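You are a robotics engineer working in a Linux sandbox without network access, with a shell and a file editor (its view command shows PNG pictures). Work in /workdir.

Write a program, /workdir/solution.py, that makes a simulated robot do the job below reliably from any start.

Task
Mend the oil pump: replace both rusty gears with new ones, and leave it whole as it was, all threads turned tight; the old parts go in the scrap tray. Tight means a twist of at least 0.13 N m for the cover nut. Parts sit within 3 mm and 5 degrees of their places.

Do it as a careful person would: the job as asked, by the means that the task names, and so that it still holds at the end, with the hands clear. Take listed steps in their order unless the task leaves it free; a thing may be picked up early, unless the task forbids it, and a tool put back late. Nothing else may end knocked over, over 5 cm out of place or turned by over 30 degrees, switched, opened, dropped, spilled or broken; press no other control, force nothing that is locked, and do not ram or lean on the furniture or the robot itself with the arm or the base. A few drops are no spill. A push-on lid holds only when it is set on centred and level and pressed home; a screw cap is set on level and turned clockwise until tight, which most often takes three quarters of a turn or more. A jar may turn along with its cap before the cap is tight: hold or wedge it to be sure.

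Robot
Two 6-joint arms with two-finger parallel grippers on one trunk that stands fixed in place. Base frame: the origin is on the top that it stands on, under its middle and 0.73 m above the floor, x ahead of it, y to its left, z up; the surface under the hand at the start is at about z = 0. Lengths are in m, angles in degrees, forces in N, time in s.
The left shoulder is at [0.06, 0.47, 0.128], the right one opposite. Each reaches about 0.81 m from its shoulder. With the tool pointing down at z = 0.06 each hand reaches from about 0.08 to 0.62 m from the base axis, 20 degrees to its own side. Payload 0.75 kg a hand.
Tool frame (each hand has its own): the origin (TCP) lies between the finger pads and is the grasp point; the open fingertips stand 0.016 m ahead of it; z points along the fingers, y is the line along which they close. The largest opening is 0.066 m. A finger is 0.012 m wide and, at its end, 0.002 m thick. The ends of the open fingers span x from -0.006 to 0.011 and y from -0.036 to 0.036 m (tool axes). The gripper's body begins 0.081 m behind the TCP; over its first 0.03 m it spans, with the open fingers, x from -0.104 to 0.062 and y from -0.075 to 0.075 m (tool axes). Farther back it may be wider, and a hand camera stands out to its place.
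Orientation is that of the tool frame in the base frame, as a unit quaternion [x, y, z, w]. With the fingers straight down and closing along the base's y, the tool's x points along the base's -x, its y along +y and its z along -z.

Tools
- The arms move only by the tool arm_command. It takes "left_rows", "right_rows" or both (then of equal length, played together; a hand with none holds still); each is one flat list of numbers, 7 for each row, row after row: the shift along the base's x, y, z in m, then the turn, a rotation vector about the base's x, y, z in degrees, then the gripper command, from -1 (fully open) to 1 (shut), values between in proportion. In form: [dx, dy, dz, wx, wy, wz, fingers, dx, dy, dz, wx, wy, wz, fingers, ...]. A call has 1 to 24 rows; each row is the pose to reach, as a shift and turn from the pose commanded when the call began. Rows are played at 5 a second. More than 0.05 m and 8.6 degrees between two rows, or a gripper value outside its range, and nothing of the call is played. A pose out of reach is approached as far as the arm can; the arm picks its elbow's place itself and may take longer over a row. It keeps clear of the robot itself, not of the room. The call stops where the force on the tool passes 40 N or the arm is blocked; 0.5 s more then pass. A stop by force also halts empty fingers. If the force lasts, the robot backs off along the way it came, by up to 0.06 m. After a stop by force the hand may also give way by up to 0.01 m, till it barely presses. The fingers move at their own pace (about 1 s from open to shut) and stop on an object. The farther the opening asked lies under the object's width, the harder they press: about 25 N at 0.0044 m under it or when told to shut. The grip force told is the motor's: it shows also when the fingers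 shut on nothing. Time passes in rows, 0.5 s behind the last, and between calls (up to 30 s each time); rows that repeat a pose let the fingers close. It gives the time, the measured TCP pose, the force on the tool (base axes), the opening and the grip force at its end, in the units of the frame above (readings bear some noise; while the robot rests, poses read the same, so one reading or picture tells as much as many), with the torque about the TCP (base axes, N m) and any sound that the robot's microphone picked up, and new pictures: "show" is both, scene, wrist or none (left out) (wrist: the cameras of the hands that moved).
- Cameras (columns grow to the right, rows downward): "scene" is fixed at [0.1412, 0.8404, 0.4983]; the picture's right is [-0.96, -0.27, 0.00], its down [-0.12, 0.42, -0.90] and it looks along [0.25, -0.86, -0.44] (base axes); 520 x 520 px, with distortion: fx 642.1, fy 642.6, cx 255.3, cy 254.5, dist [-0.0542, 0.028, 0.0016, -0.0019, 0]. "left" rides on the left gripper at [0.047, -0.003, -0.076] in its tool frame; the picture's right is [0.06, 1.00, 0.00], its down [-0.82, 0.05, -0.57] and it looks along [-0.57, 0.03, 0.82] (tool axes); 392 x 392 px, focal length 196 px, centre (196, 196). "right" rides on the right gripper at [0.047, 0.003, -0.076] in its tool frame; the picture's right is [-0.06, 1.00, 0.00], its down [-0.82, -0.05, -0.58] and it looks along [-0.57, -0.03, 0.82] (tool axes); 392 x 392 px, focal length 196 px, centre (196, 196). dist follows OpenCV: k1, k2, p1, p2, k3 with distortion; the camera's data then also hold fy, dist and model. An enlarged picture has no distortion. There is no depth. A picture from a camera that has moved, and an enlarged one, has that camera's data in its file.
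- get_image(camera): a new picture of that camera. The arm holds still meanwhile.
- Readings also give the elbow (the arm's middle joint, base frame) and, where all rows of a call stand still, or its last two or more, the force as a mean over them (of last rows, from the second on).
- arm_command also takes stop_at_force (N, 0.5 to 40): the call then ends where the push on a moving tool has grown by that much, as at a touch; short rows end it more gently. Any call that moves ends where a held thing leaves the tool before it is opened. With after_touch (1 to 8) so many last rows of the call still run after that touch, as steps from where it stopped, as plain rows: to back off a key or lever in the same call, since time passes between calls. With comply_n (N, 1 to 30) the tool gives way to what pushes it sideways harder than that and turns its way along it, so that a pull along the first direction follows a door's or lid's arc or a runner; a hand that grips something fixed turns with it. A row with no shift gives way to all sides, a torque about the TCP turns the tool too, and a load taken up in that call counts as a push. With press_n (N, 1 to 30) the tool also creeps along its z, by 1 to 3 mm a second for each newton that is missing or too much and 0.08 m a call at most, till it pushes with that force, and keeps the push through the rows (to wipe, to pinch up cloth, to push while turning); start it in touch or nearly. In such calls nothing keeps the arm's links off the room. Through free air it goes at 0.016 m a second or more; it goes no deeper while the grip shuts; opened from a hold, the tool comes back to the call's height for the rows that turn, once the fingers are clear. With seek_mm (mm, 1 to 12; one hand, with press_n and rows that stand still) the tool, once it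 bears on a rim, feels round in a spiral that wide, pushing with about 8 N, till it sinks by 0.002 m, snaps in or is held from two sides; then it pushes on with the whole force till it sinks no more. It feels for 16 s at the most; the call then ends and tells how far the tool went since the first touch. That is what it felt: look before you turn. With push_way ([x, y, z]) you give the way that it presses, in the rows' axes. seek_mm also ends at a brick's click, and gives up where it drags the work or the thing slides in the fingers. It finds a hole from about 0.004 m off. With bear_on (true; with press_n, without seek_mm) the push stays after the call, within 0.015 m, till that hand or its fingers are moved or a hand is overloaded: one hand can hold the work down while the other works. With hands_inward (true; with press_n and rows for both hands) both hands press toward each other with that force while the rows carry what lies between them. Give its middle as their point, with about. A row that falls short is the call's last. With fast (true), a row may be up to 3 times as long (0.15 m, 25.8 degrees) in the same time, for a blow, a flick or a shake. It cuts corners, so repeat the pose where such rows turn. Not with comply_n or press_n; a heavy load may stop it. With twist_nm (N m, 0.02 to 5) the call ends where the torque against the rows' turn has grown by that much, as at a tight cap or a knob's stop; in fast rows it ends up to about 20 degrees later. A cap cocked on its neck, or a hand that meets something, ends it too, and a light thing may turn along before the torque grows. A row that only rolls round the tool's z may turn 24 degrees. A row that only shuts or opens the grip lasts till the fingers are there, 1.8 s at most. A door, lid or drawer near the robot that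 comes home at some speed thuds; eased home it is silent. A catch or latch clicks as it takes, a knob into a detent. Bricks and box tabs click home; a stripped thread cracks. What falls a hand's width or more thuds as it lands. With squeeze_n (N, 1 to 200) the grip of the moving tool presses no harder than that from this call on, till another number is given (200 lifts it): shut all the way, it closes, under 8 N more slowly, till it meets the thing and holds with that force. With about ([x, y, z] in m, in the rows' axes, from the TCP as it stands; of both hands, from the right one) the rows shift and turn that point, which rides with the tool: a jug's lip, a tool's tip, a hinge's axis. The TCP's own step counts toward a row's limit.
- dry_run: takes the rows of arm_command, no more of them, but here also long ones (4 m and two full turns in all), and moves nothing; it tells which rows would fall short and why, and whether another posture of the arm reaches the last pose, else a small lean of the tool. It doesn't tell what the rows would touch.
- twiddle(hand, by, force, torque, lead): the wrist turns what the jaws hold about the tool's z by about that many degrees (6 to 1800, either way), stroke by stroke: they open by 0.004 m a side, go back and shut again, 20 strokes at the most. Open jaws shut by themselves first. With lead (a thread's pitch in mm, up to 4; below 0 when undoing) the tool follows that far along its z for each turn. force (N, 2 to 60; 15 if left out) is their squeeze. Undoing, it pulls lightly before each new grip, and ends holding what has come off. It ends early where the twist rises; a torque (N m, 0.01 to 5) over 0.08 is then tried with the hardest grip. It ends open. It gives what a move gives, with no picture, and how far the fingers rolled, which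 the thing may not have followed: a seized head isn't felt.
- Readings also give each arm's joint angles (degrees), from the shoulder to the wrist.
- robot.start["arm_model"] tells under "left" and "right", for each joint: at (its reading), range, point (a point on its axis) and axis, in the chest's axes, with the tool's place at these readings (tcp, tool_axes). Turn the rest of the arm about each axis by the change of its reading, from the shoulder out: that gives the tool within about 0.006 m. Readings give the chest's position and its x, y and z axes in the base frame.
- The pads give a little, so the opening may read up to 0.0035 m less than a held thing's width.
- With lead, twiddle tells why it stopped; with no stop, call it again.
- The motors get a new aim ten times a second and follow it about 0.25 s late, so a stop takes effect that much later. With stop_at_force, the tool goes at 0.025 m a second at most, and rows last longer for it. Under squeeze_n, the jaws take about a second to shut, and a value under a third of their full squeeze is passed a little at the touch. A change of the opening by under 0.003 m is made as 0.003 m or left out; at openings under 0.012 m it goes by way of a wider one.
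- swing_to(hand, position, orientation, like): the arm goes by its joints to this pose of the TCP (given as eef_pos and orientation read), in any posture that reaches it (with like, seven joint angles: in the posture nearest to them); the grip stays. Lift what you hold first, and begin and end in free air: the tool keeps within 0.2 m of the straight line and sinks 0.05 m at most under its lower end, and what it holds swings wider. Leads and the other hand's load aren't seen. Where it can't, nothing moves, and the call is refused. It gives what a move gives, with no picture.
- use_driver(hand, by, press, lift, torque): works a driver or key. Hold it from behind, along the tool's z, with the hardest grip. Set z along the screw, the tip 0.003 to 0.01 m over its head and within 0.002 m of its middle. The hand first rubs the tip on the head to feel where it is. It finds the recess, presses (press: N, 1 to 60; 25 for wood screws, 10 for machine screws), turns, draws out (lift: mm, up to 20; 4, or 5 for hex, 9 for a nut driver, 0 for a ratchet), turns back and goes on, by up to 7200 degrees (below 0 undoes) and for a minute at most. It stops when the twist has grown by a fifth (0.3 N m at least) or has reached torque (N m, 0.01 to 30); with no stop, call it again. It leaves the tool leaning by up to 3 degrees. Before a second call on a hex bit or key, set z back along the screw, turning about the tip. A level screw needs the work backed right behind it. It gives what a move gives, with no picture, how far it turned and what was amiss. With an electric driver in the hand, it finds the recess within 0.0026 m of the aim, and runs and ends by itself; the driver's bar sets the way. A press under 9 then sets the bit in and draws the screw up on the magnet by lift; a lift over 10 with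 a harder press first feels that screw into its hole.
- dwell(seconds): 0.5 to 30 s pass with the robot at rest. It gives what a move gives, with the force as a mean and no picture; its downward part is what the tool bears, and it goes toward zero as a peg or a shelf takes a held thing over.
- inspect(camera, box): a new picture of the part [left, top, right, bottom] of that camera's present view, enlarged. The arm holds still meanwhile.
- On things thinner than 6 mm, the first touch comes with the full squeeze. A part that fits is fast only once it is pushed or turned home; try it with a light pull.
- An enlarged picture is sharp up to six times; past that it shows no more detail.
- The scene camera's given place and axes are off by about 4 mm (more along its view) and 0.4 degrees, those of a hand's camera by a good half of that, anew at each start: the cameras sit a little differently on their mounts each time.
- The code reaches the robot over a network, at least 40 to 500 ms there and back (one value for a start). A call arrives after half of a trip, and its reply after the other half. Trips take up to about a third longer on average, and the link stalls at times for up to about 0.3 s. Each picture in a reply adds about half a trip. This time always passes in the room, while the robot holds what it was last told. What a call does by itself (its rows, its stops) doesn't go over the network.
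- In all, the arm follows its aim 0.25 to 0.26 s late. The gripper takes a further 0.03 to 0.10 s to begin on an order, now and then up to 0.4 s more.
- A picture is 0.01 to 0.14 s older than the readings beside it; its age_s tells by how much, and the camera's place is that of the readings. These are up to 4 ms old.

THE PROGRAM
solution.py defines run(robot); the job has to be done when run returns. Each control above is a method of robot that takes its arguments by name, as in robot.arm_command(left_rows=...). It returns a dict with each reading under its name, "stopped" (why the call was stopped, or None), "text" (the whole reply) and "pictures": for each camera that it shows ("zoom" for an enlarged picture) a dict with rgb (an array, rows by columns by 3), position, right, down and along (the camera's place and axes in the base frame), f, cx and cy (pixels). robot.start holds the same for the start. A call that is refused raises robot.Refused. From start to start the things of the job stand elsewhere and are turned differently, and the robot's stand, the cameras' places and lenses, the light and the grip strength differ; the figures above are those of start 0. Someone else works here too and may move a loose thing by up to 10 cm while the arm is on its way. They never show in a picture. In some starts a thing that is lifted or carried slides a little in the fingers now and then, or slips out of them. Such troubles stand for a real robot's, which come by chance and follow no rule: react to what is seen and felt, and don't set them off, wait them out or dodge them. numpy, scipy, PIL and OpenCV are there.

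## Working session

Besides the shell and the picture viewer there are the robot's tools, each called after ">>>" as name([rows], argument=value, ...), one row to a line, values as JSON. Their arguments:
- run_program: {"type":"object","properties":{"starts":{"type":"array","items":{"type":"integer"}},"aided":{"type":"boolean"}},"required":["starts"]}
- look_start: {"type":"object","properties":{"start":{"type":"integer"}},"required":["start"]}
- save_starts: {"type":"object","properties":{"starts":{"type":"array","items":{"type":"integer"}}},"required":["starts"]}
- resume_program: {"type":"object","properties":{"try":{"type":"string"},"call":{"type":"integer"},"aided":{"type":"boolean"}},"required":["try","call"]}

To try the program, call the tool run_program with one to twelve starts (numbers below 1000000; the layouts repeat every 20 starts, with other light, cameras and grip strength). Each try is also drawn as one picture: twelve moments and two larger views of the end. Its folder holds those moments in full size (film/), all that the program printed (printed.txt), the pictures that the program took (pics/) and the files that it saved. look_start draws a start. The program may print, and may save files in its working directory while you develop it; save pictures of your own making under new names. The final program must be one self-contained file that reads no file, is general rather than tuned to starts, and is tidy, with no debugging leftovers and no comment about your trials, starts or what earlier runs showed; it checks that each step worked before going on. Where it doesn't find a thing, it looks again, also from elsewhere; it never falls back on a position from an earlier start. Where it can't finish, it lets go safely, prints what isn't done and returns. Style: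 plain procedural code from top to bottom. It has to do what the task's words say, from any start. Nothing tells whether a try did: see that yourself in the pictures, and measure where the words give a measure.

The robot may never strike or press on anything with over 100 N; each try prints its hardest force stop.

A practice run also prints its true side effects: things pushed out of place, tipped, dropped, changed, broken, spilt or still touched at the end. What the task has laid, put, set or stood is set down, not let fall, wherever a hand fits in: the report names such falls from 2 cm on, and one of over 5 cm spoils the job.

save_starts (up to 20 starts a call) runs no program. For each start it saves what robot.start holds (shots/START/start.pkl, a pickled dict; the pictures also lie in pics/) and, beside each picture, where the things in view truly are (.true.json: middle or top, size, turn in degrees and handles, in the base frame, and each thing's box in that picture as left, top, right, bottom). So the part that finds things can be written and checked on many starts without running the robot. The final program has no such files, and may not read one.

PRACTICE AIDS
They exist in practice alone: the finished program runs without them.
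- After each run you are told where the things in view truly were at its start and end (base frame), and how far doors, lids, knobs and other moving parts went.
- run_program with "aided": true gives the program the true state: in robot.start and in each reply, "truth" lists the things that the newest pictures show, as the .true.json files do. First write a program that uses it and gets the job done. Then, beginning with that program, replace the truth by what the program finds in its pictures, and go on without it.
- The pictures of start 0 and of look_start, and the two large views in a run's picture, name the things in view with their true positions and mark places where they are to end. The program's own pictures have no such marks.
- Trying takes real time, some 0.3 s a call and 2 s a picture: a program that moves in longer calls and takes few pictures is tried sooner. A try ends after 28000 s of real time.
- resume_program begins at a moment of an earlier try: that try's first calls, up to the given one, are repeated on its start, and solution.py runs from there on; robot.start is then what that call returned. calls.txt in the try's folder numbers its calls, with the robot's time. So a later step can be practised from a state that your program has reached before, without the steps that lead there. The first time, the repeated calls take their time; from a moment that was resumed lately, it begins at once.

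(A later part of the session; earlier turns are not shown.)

View /workdir/tmp/a.png

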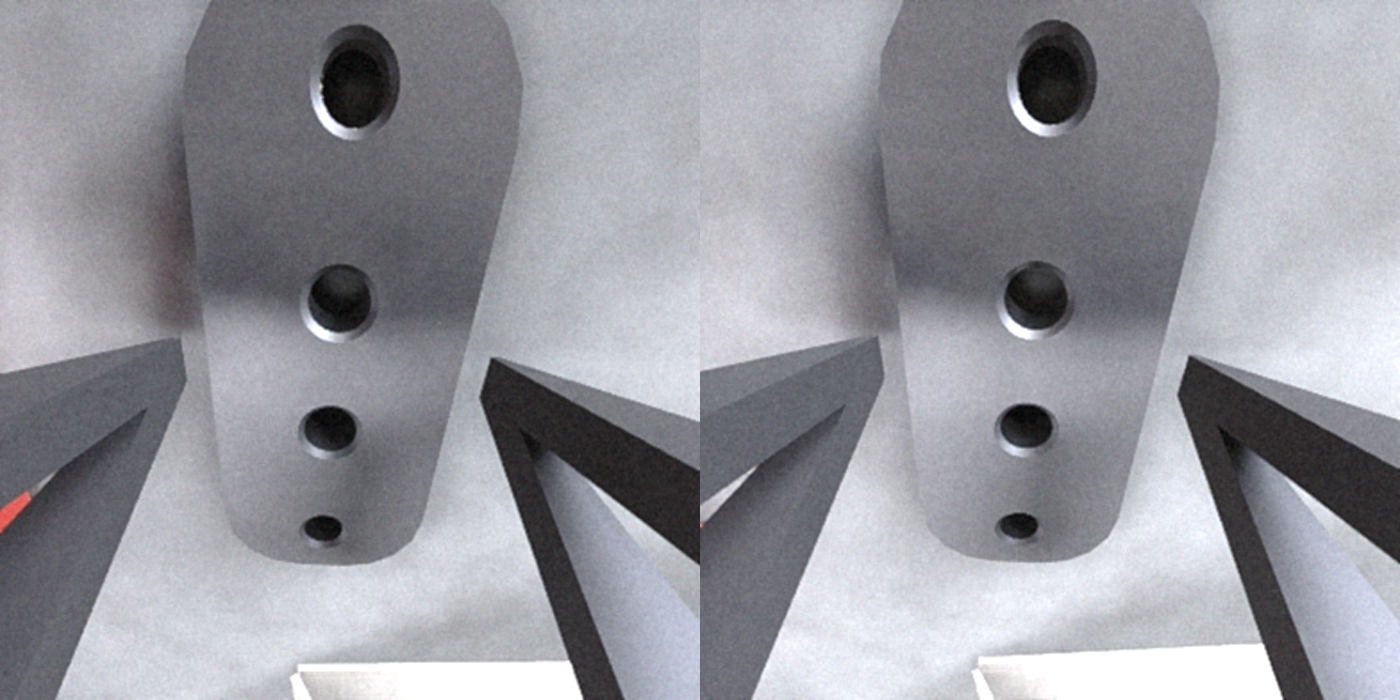

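```bash
cd /workdir && ls && wc -l src/*.py && cat dev/final.sh && cat dev/mk.sh
```

```text
dev
old
pics
runs
shots
solution.py
src
start0
tmp
  147 src/10_base.py
   91 src/20_shapes.py
  217 src/30_models.py
  144 src/40_fit.py
  286 src/50_arm.py
  213 src/60_look.py
  211 src/70_plan.py
  525 src/80_work.py
 1834 total
#!/bin/bash
cd /workdir; python3 - <<'P'
import glob,re,ast
s='\n\n\n'.join(open(f).read().strip('\n') for f in sorted(glob.glob('src/*.py')))+'\n'
t=ast.parse(s); open('solution.py','w').write(s)
names=[n.name for n in t.body if isinstance(n,(ast.FunctionDef,ast.ClassDef))]+[x.id for n in t.body if isinstance(n,ast.Assign) for tg in n.targets for x in ast.walk(tg) if isinstance(x,ast.Name)]
print('unused',[n for n in names if len(re.findall(r'\b%s\b'%n,s))<2]); print('long',[(i+1,len(l)) for i,l in enumerate(s.split('\n')) if len(l)>120]); print(s.count('\n'),'lines')
import builtins
known=set(names)|set(dir(builtins))|{a.asname or a.name for n in t.body if isinstance(n,(ast.Import,ast.ImportFrom)) for a in n.names}
for f in t.body:
    if isinstance(f,ast.FunctionDef):
        st={x.id for x in ast.walk(f) if isinstance(x,ast.Name) and isinstance(x.ctx,ast.Store)}|{x.arg for x in ast.walk(f) if isinstance(x,ast.arg)}|{x.name for x in ast.walk(f) if isinstance(x,(ast.ExceptHandler,ast.FunctionDef)) and x is not f and x.name}
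        ld={x.id for x in ast.walk(f) if isinstance(x,ast.Name) and isinstance(x.ctx,ast.Load)}
        for tag,v in (('undefined',ld-st-known),('unused',st-ld-{'_','eye'}),('shadows',st&set(names))):
            if v: print(f.name,tag,v)
P
date
#!/bin/bash
cd /workdir; cat src/*.py dev/dbg.py "$@" > solution.py; python3 -c "import ast;ast.parse(open('solution.py').read())"; date
```

```bash
cd /workdir && mkdir -p old/src11 && cp src/*.py old/src11/ && dev/final.sh && cp solution.py old/clean11.py && sed -n 1,460p solution.py
```

```text
unused ['run']
long []
1834 lines
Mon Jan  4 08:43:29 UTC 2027
"""Mend the oil pump: take it apart, scrap the rusty gears, fit new ones and close it tight.

All work is done in the pump's own frame: origin on the table under its middle, x along
it, z up. The hand cameras fit edge models of the parts, and each fit of the pump also
corrects what the arm believes about its own pose. Lengths are in m, angles in degrees.
"""
from contextlib import suppress
from itertools import product
from types import SimpleNamespace

import cv2
import numpy as np
from numpy.linalg import inv, norm
from scipy.spatial import ConvexHull
from scipy.spatial.transform import Rotation

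RAD = np.pi / 180

# Measures of the parts.
BODY_TOP = 0.052
COVER_HEIGHT = 0.014
COVER_TOP = BODY_TOP + COVER_HEIGHT
STUD_X = 0.049
STUD_TOP = 0.0808
BORE_X = 0.0153
GEAR_SEAT = 0.012
GEAR_FACE = 0.040
GEAR_HEIGHT = 0.054
NUT_HEIGHT = 0.0119
NUT_FREE = 0.075
PITCH = 0.0015
TIGHT = 0.13
TRAY_FLOOR = 0.004
TRAY_HEIGHT = 0.035

# Measures of the robot.
OPEN = 0.066
TIP = 0.0163
WRIST_ROOM = 150
FRICTION = np.array([0.135, 0.66, 0.38, 0.18, 0.17, 0.19])
TURNING_JOINTS = [0, 1, 3, 4, 5, 6]


class Stuck(Exception):
    """The job cannot be carried on."""


class Lost(Exception):
    """A part is not where it should be, or has left the hand."""


# ---------------------------------------------------------------- poses

def frame(shift=(0, 0, 0), turn=(0, 0, 0)):
    """Pose matrix from a shift and a rotation vector."""
    pose = np.eye(4)
    pose[:3, :3] = cv2.Rodrigues(np.asarray(turn, float) * RAD)[0]
    pose[:3, 3] = shift
    return pose


def flat(x, y, z=0.0, yaw=0.0):
    return frame((x, y, z), (0, 0, yaw))


def from_axes(origin, axes):
    pose = frame(origin)
    pose[:3, :3] = Rotation.from_matrix(np.transpose(axes)).as_matrix()
    return pose


def apply(pose, points):
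    return np.asarray(points, float) @ pose[:3, :3].T + pose[:3, 3]


def turn_of(pose):
    return Rotation.from_matrix(pose[:3, :3]).as_rotvec(degrees=True)


def twist_of(pose):
    return np.r_[pose[:3, 3], turn_of(pose)]


def gap(goal, pose):
    """Shift and turn, in the outer frame's axes, that take pose to goal."""
    return np.r_[goal[:3, 3] - pose[:3, 3], turn_of(goal[:3, :3] @ pose[:3, :3].T)]


def nudged(pose, shift, turn=(0, 0, 0)):
    """The pose shifted, and turned about its own origin, in the outer frame's axes."""
    moved = frame(turn=turn) @ pose
    moved[:3, 3] = pose[:3, 3] + shift
    return moved


def raised(pose, height):
    return nudged(pose, (0, 0, height))


def yaw_of(pose):
    return np.arctan2(pose[1, 0] - pose[0, 1], pose[0, 0] + pose[1, 1]) / RAD


def tilt_of(pose):
    return np.arccos(np.clip(pose[2, 2], -1, 1)) / RAD


def slant_of(tool):
    """How far the fingers point away from straight down."""
    return 180 - tilt_of(tool)


def cant_of(tool):
    """How far the line along which the fingers close is out of level."""
    return np.arcsin(min(1, abs(tool[2, 1]))) / RAD


def wrapped(angle, period=360):
    return (angle + period / 2) % period - period / 2


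def hand_down(point, heading, lean=0.0):
    """Tool pose with its camera looking toward heading, the fingers leaning that way."""
    return flat(*point, heading) @ frame(turn=(0, 180 - lean, 0))


def heading_of(tool):
    return np.arctan2(-tool[0, 1], tool[1, 1]) / RAD


def about(place):
    """Matrix that turns a twist about the outer frame's origin into one about place's own axes."""
    back = inv(place)
    change = np.kron(np.eye(2), back[:3, :3])
    change[:3, 3:] = np.cross(back[:3, 3], back[:3, :3].T).T * RAD
    return change


def apart(pose, other):
    """Distance of two poses as seen from above."""
    return norm(pose[:2, 3] - other[:2, 3])


def spread(shift, turn):
    """Covariance of a pose from its standard deviations."""
    return np.diag(np.r_[np.broadcast_to(shift, 3), np.broadcast_to(turn, 3)] ** 2)


# ---------------------------------------------------------------- shapes
# An edge sample is a row: point (3), tangent (3), kind. A solid is a stack of half spaces.

PLAIN, BLUE = 0, 1


def line(start, end, count, kind=PLAIN):
    start, end = np.array(start, float), np.array(end, float)
    steps = (np.arange(count)[:, None] + 0.5) / count
    tangent = (end - start) / norm(end - start)
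    return np.c_[start + (end - start) * steps, np.tile([*tangent, kind], (count, 1))]


def circle(x, y, z, radius, count, kind=PLAIN):
    angle = (np.arange(count) + 0.5) * 2 * np.pi / count
    cos, sin, ones = np.cos(angle), np.sin(angle), np.ones(count)
    return np.c_[x + radius * cos, y + radius * sin, z * ones, -sin, cos, 0 * ones, kind * ones]


def outline(corners, z, pitch, kind=PLAIN):
    return np.vstack([line([*a, z], [*b, z], max(1, round(norm(b - a) / pitch)), kind)
                      for a, b in zip(corners, np.roll(corners, -1, 0))])


def ngon(x, y, radius, count=12, first=0.0):
    angle = (first + np.arange(count) * 360 / count) * RAD
    return np.c_[x + radius * np.cos(angle), y + radius * np.sin(angle)]


def rectangle(half_x, half_y):
    return np.array([[1, 1], [-1, 1], [-1, -1], [1, -1]]) * [half_x, half_y]


def rounded(half_x, half_y, radius, facets):
    angle = (90 * np.arange(4)[:, None] + np.linspace(0, 90, facets + 1)) * RAD
    arcs = radius * np.stack([np.cos(angle), np.sin(angle)], -1)
    return (rectangle(half_x - radius, half_y - radius)[:, None] + arcs).reshape(-1, 2)


def prism(corners, low, high):
    sides = np.roll(corners, -1, 0) - corners
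    normals = np.c_[sides[:, 1], -sides[:, 0]] / norm(sides, axis=1)[:, None]
    walls = np.c_[normals, np.zeros(len(normals)), -(normals * corners).sum(1)]
    return np.vstack([walls, [0, 0, 1, -high], [0, 0, -1, low]])


def hull(points):
    return np.unique(ConvexHull(points).equations.round(6), axis=0)


def placed(solids, pose):
    back = inv(pose)
    return [solid @ back for solid in solids]


def moved_edges(edges, pose):
    return np.c_[apply(pose, edges[:, :3]), edges[:, 3:6] @ pose[:3, :3].T, edges[:, 6]]


def faces(edges, eye):
    """Which samples of an anticlockwise outline lie on walls that face the eye."""
    return (np.c_[edges[:, 4], -edges[:, 3]] * (eye[:2] - edges[:, :2])).sum(1) > 0


def flanks(x, y, low, high, radius, eye, count):
    """The two lines that bound an upright cylinder as seen from the eye."""
    toward = eye[:2] - (x, y)
    side = np.arccos(min(1, radius / norm(toward)))
    angles = np.arctan2(toward[1], toward[0]) + np.array([side, -side])
    feet = np.c_[x + radius * np.cos(angles), y + radius * np.sin(angles)]
    return np.vstack([line([*foot, low], [*foot, high], count) for foot in feet])


def hidden(points, eye, solids):
    """Which points have a solid between them and the eye."""
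    result = np.zeros(len(points), bool)
    for solid in solids:
        near = points @ solid[:, :3].T + solid[:, 3] + 0.0004
        far = solid[:, :3] @ eye + solid[:, 3] + 0.0004
        crossing = near / (near - far + 1e-12)
        enter = np.where((near > 0) & (far <= 0), crossing, 0).max(1)
        leave = np.where((near <= 0) & (far > 0), crossing, 1).min(1)
        result |= (leave > enter) & ~((near > 0) & (far > 0)).any(1)
    return result


def room(points, solids):
    """How far, at least, each point is from the nearest solid."""
    return np.min([(points @ solid[:, :3].T + solid[:, 3]).max(-1) for solid in solids], axis=0)


# ---------------------------------------------------------------- models of the things
# A model gives the edge samples that can be seen from an eye point, in the thing's own frame.

BODY = rounded(0.0631, 0.0272, 0.020, 5)
PLATE = rectangle(0.0923, 0.0482)
BOLTS = rectangle(0.0823, 0.0382)
HEXAGON = ngon(0, 0, 0.00987, 6, 30)
TRAY_RIM = rounded(0.085, 0.060, 0.012, 3)
TOOTH = np.array([[11.08, -1.34], [13.9, -1.38], [17.12, -0.8], [17.12, 0.8], [13.9, 1.38], [11.08, 1.34]]) / 1000
TEETH = [flat(0, 0, 0, 36 * k) for k in range(10)]
OTHER_END = frame((0, 0, GEAR_HEIGHT), (180, 0, 0))
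OTHER_FACE = frame((0, 0, COVER_HEIGHT), (180, 0, 0))
GEAR_RIM = np.vstack([TOOTH @ tooth[:2, :2].T for tooth in TEETH])
FINGER_LINES = np.array([[[7.31, 0.01, 16.43], [-1.63, -0.09, 16.2]],
                         [[-1.93, -0.11, 15.91], [-24.03, 6.07, -44.46]],
                         [[7.57, 2.36, 16.2], [15.9, 20.21, -25.0]],
                         [[1.32, 1.89, -1.8], [-10.47, 5.07, -34.51]]]) / 1000
FINGER_CORNERS = np.array([[8.5, -1, 17], [-3, -1, 17], [8.5, 3, 17], [-3, 3, 17],
                           [-31, 6, -60], [-31, 45, -60], [24, 45, -60], [24, 6, -60]]) / 1000

STUD_SOLIDS = [prism(ngon(x, 0, 0.005), 0, STUD_TOP) for x in (STUD_X, -STUD_X)]
PUMP_SOLIDS = [prism(BODY, 0, BODY_TOP - 0.001), *STUD_SOLIDS,
               *[prism(ngon(*bolt, 0.005), 0, 0.012) for bolt in BOLTS],
               prism(rectangle(0.011, 0.014) + (0, 0.042), 0.018, 0.042),
               prism(rectangle(0.009, 0.011) + (-0.0345, -0.038), 0.016, 0.034)]
COVER_SOLIDS = [prism(BODY, 0, COVER_HEIGHT)]
NUT_SOLIDS = [prism(HEXAGON, 0, 0.010), prism(ngon(0, 0, 0.0078), 0, NUT_HEIGHT)]
FLANGE_SOLID = prism(ngon(0, 0, 0.011, 24), -0.0003, 0.0015)
GEAR_SOLIDS = [prism(ngon(0, 0, 0.006), 0.001, 0.053), prism(ngon(0, 0, 0.0112, 20), 0.0145, 0.039),
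               *[prism(rectangle(0.0168, 0.0014), 0.015, 0.039) @ tooth for tooth in TEETH[:5]]]
TRAY_SOLIDS = [prism(rectangle(*half) + side * np.array(middle), 0, TRAY_HEIGHT) for side in (1, -1)
               for half, middle in (((0.085, 0.002), (0, 0.058)), ((0.002, 0.060), (0.083, 0)))]
ROBOT_SOLIDS = [prism(ngon(0, 0, 0.045), 0, 1), prism(ngon(0, 0, 0.06), 0, 0.03),
                *[prism(ngon(0.06, y, 0.07), 0, 0.2) for y in (0.47, -0.47)]]
FINGER_RIBS = np.vstack([line(FINGER_CORNERS[tip], FINGER_CORNERS[root], 20)[:, :3]
                         for tip, root in ((0, 7), (1, 4), (2, 6), (3, 5))])
HAND_BODY = np.vstack([*[outline(rectangle(0.083, 0.075) - (0.021, 0), z, 0.02) for z in (-0.081, -0.111)],
                       outline(rectangle(0.025, 0.025) + (0.052, 0), -0.058, 0.015),
                       circle(0, 0, -0.2, 0.05, 12)])[:, :3]


def hand_points(width):
    finger = np.minimum(FINGER_RIBS + (0, width / 2, 0), 0.075)
    return np.vstack([finger, finger * [1, -1, 1], HAND_BODY])


def finger_edges(width):
    edges = np.vstack([line(a + 0.12 * (b - a), b - 0.08 * (b - a), count)
                       for (a, b), count in zip(FINGER_LINES, (6, 30, 24, 12))])
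    edges[:, 1] += width / 2
    return np.vstack([edges, edges * [1, -1, 1, 1, -1, 1, 1]])


def finger_solids(width):
    return [hull((FINGER_CORNERS + [0, width / 2, 0]) * [1, side, 1]) for side in (1, -1)]


def unhidden(edges, eye, solids):
    return edges[~hidden(edges[:, :3], eye, solids)]


PLATE_FOOT, PLATE_RIM = (outline(PLATE, z, 0.0045, BLUE) for z in (0.0004, 0.0052))
BODY_FOOT = outline(BODY, 0.0056, 0.004, BLUE)
PUMP_MARKS = np.vstack([outline(BODY, BODY_TOP, 0.0035),
                        *[circle(*bolt, 0.0075, 0.00725, 16, BLUE) for bolt in BOLTS],
                        *[circle(x, 0, STUD_TOP, 0.0038, 16) for x in (STUD_X, -STUD_X)]])
BORE_RIMS = np.vstack([rim[rim[:, 0] * x > 0.002 * BORE_X] for x in (BORE_X, -BORE_X)
                       for rim in [circle(x, 0, 0.0514, 0.01815, 48)]])
COVER_FOOT = outline(BODY, 0, 0.004)
COVER_RIM = outline(rounded(0.0633, 0.02735, 0.0203, 5), COVER_HEIGHT, 0.003)
COVER_MARKS = np.vstack([COVER_RIM,
                         *[circle(side * x, 0, z, radius, 18) for side in (1, -1) for x, z, radius in (
                             (BORE_X, COVER_HEIGHT, 0.00775), (BORE_X, 0.0127, 0.00625),
                             (STUD_X, COVER_HEIGHT, 0.00685), (STUD_X, 0.0127, 0.00535))]])
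NUT_MARKS = np.vstack([circle(0, 0, NUT_HEIGHT, 0.007925, 28), circle(0, 0, NUT_HEIGHT, 0.0057, 20),
                       circle(0, 0, 0.0012, 0.01086, 32), outline(HEXAGON, 0.0109, 0.0025),
                       *[line([*corner, 0.004], [*corner, 0.0095], 3) for corner in HEXAGON]])
NUT_FLANKS = np.vstack([line([*corner, 0.0028], [*corner, 0.0107], 4) for corner in HEXAGON])
NUT_FOOT = np.vstack([circle(0, 0, 0, 0.01086, 40), circle(0, 0, 0, 0.00587, 14), circle(0, 0, 0.0006, 0.00525, 14)])
NUT_FLATS = np.vstack([outline(HEXAGON, z, 0.004) for z in (0.004, 0.008)])
GEAR_END = np.vstack([outline(GEAR_RIM, GEAR_FACE, 0.002), circle(0, 0, GEAR_HEIGHT, 0.00463, 18),
                      circle(0, 0, 0.0526, 0.00604, 18), circle(0, 0, GEAR_FACE, 0.00604, 18)])
GEAR_TIPS = np.vstack([moved_edges(line([0.0181, y, 0.016], [0.0181, y, 0.037], 5), tooth)
                       for tooth in TEETH for y in (0.00075, -0.00075)])


def pump_edges(eye):
    return unhidden(np.vstack([PLATE_FOOT[faces(PLATE_FOOT, eye)], PLATE_RIM[~faces(PLATE_RIM, eye)],
                               BODY_FOOT[faces(BODY_FOOT, eye)], PUMP_MARKS]), eye, PUMP_SOLIDS)


def open_pump_edges(eye):
    return np.vstack([pump_edges(eye), unhidden(BORE_RIMS, eye, STUD_SOLIDS)])


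def closed_pump_edges(eye):
    lid = flat(0, 0, BODY_TOP)
    top = moved_edges(COVER_MARKS[np.abs(np.abs(COVER_MARKS[:, 0]) - STUD_X) ** 2
                                  + COVER_MARKS[:, 1] ** 2 > 0.008 ** 2], lid)
    return np.vstack([unhidden(pump_edges(eye), eye, placed(COVER_SOLIDS, lid)),
                      unhidden(top, eye, STUD_SOLIDS)])


def cover_edges(eye):
    if eye[2] < 0:
        return moved_edges(cover_edges(apply(OTHER_FACE, eye)), OTHER_FACE)
    rise = (eye[2] - COVER_HEIGHT) / norm(eye)
    top = COVER_MARKS if rise > 0.25 else COVER_RIM[faces(COVER_RIM, eye) | (rise > 0.04)]
    return np.vstack([top, COVER_FOOT[faces(COVER_FOOT, eye)]])


def nut_edges(eye):
    if eye[2] > 0.5 * norm(eye):
        return unhidden(NUT_MARKS, eye, NUT_SOLIDS)
    edges = unhidden(np.vstack([NUT_MARKS, NUT_FLANKS, NUT_FOOT]), eye, [*NUT_SOLIDS, FLANGE_SOLID])
    return np.vstack([NUT_FOOT, edges[edges[:, 2] > 0.002]]) if eye[2] < -0.8 * norm(eye) else edges


def gear_edges(eye):
    edges = [GEAR_TIPS]
    for end in GEAR.ends:
        local = apply(end, eye)
        rise = (local[2] - GEAR_FACE) / norm(local - (0, 0, GEAR_FACE))
        if rise > -0.6:
            stub = flanks(0, 0, 0.041, 0.052, 0.00604, local, 6)
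            edges.append(moved_edges(np.vstack([GEAR_END[::1 if rise > 0.45 else 4], stub]), end))
    return unhidden(np.vstack(edges), eye, GEAR_SOLIDS)


def tray_edges(eye):
    return outline(TRAY_RIM, TRAY_HEIGHT, 0.005)


def lowest(kind, pose):
    return apply(pose, kind.corners)[:, 2].min()


def fallen(thing):
    return min(tilt_of(thing.pose @ end) for end in thing.kind.ends) > 25


def resting(kind, tilt, bearings, phases):
    """Poses in which a thing, tilted so far about its middle, touches the ground round the origin."""
    poses = [flat(0, 0, 0, bearing) @ frame(turn=(0, tilt, 0)) @ flat(0, 0, -kind.height / 2, phase)
             for bearing in bearings for phase in phases]
    return [raised(pose, -lowest(kind, pose)) for pose in poses]


def upright(kind):
    return resting(kind, 0, [0], range(0, kind.period, kind.yaw_step))


def stances(kind):
    """For each way in which a thing can lie on level ground, its poses."""
    return [upright(kind), *[resting(kind, *fall) for fall in kind.falls]]


def tumbled(kind, top):
    """For each tilt at which a thing can come to rest on others, its poses at heights up to top."""
    phases = np.arange(0, kind.period, 1.4 * kind.yaw_step)
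    leaning = [resting(kind, tilt, range(0, 360, step), phases)
               for tilt, step in ((15, 60), (30, 30), (47, 24), (67, 15))]
    return [[raised(pose, height) for height in np.arange(0, top, 0.016) for pose in poses]
            for poses in stances(kind) + leaning]


def rims(*levels):
    return np.vstack([np.c_[rim, np.full(len(rim), z)] for rim, z in levels])


def holds_at(pad, height, headings, *leans):
    """For each lean of the fingers, the thing's poses in the tool's frame that put pad on its axis at height."""
    return {lean: [frame(pad) @ inv(hand_down((0, 0, height + 0.003 * abs(np.sin(lean * RAD))), heading, lean))
                   for heading in headings] for lean in leans}


def extra_width(kind, hold):
    """How much wider than usual a thing is between the pads: a lying gear may be held across its teeth."""
    return 0.023 * (kind is GEAR and apply(inv(hold), kind.pad)[2] < GEAR_FACE)


# How each kind of thing is found and held. Its shape repeats after period, and for each of its
# ends; falls are the other ways in which it can lie; a fit counts from sure on. The fingers pause
# for a last look at hover short of the grip. It finds its guides on the pump from play off. Its
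# weight lowers the hand by sag.
NUT = SimpleNamespace(
    name="nut", edges=nut_edges, solids=NUT_SOLIDS, height=NUT_HEIGHT,
    corners=rims((ngon(0, 0, 0.0108), 0), (HEXAGON, 0.011)),
    period=60, ends=[np.eye(4)], falls=[(90, range(0, 360, 12), [0]), (180, [0], range(0, 60, 15))],
    yaw_step=15, step=0.001, blur=1.0, seen_from=0.11, sure=0.36,
    pad=(0.0022, 0, 0.012), hover=0.003, opening=0.034, width=0.0161, play=0.0013, sag=0.0)
GEAR = SimpleNamespace(
    name="gear", edges=gear_edges, solids=GEAR_SOLIDS, height=GEAR_HEIGHT,
    corners=rims((ngon(0, 0, 0.005, 10), 0), (ngon(0, 0, 0.018, 10), 0.014),
                 (ngon(0, 0, 0.018, 10), GEAR_FACE), (ngon(0, 0, 0.005, 10), GEAR_HEIGHT)),
    period=36, ends=[np.eye(4), OTHER_END], falls=[(90, range(0, 180, 10), (0, 18)), (49, range(0, 360, 15), [18])],
    yaw_step=9, step=0.0012, blur=0.9, seen_from=0.17, sure=0.26,
    pad=(0.002, 0, 0.0125), hover=0.003, opening=0.024, width=0.0112, play=0.0013, sag=0.002)
COVER = SimpleNamespace(
    name="cover", edges=cover_edges, solids=COVER_SOLIDS, height=COVER_HEIGHT,
    corners=rims(*[(outline(BODY, 0, 0.02)[:, :2], z) for z in (0, COVER_HEIGHT)]),
    period=180, ends=[np.eye(4)], falls=[(90, range(0, 180, 5), [90])],
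    yaw_step=6, step=0.003, blur=1.3, seen_from=0.2, sure=0.36,
    pad=(0.0027, 0, 0.0125), hover=0.012, opening=OPEN, width=0.0539, play=0.0024, sag=0.005)
TRAY = SimpleNamespace(
    name="scrap tray", edges=tray_edges, solids=TRAY_SOLIDS, height=TRAY_HEIGHT,
    corners=rims((TRAY_RIM, 0), (TRAY_RIM, TRAY_HEIGHT)), period=180, ends=[np.eye(4)], falls=[],
    yaw_step=6, step=0.004, blur=1.5, seen_from=0.24, sure=0.45)
NUT.holds = {**holds_at(NUT.pad, 0.008, range(30, 360, 60), 0),
             **holds_at(NUT.pad, 0.0065, range(30, 360, 60), 20, -20, 34, -34),
             **holds_at(NUT.pad, 0.004, range(0, 360, 60), 70, -70, 88, -88),
             **holds_at(NUT.pad, 0.002, range(30, 360, 60), 147, -147)}
GEAR.holds = {**holds_at(GEAR.pad, 0.0468, range(0, 360, 18), 0, 15, -15, 30, -25, 45, -45, 55, -50, 68, -68),
              **holds_at(GEAR.pad, 0.026, range(0, 360, 18), 72, -72, 90)}
COVER.holds = holds_at(COVER.pad, 0.007, (0, 180), 0, 15, -15)


# ---------------------------------------------------------------- fitting models to pictures

def view_of(picture):
    image = cv2.GaussianBlur(picture["rgb"].astype(np.float32), (0, 0), 0.6)
```

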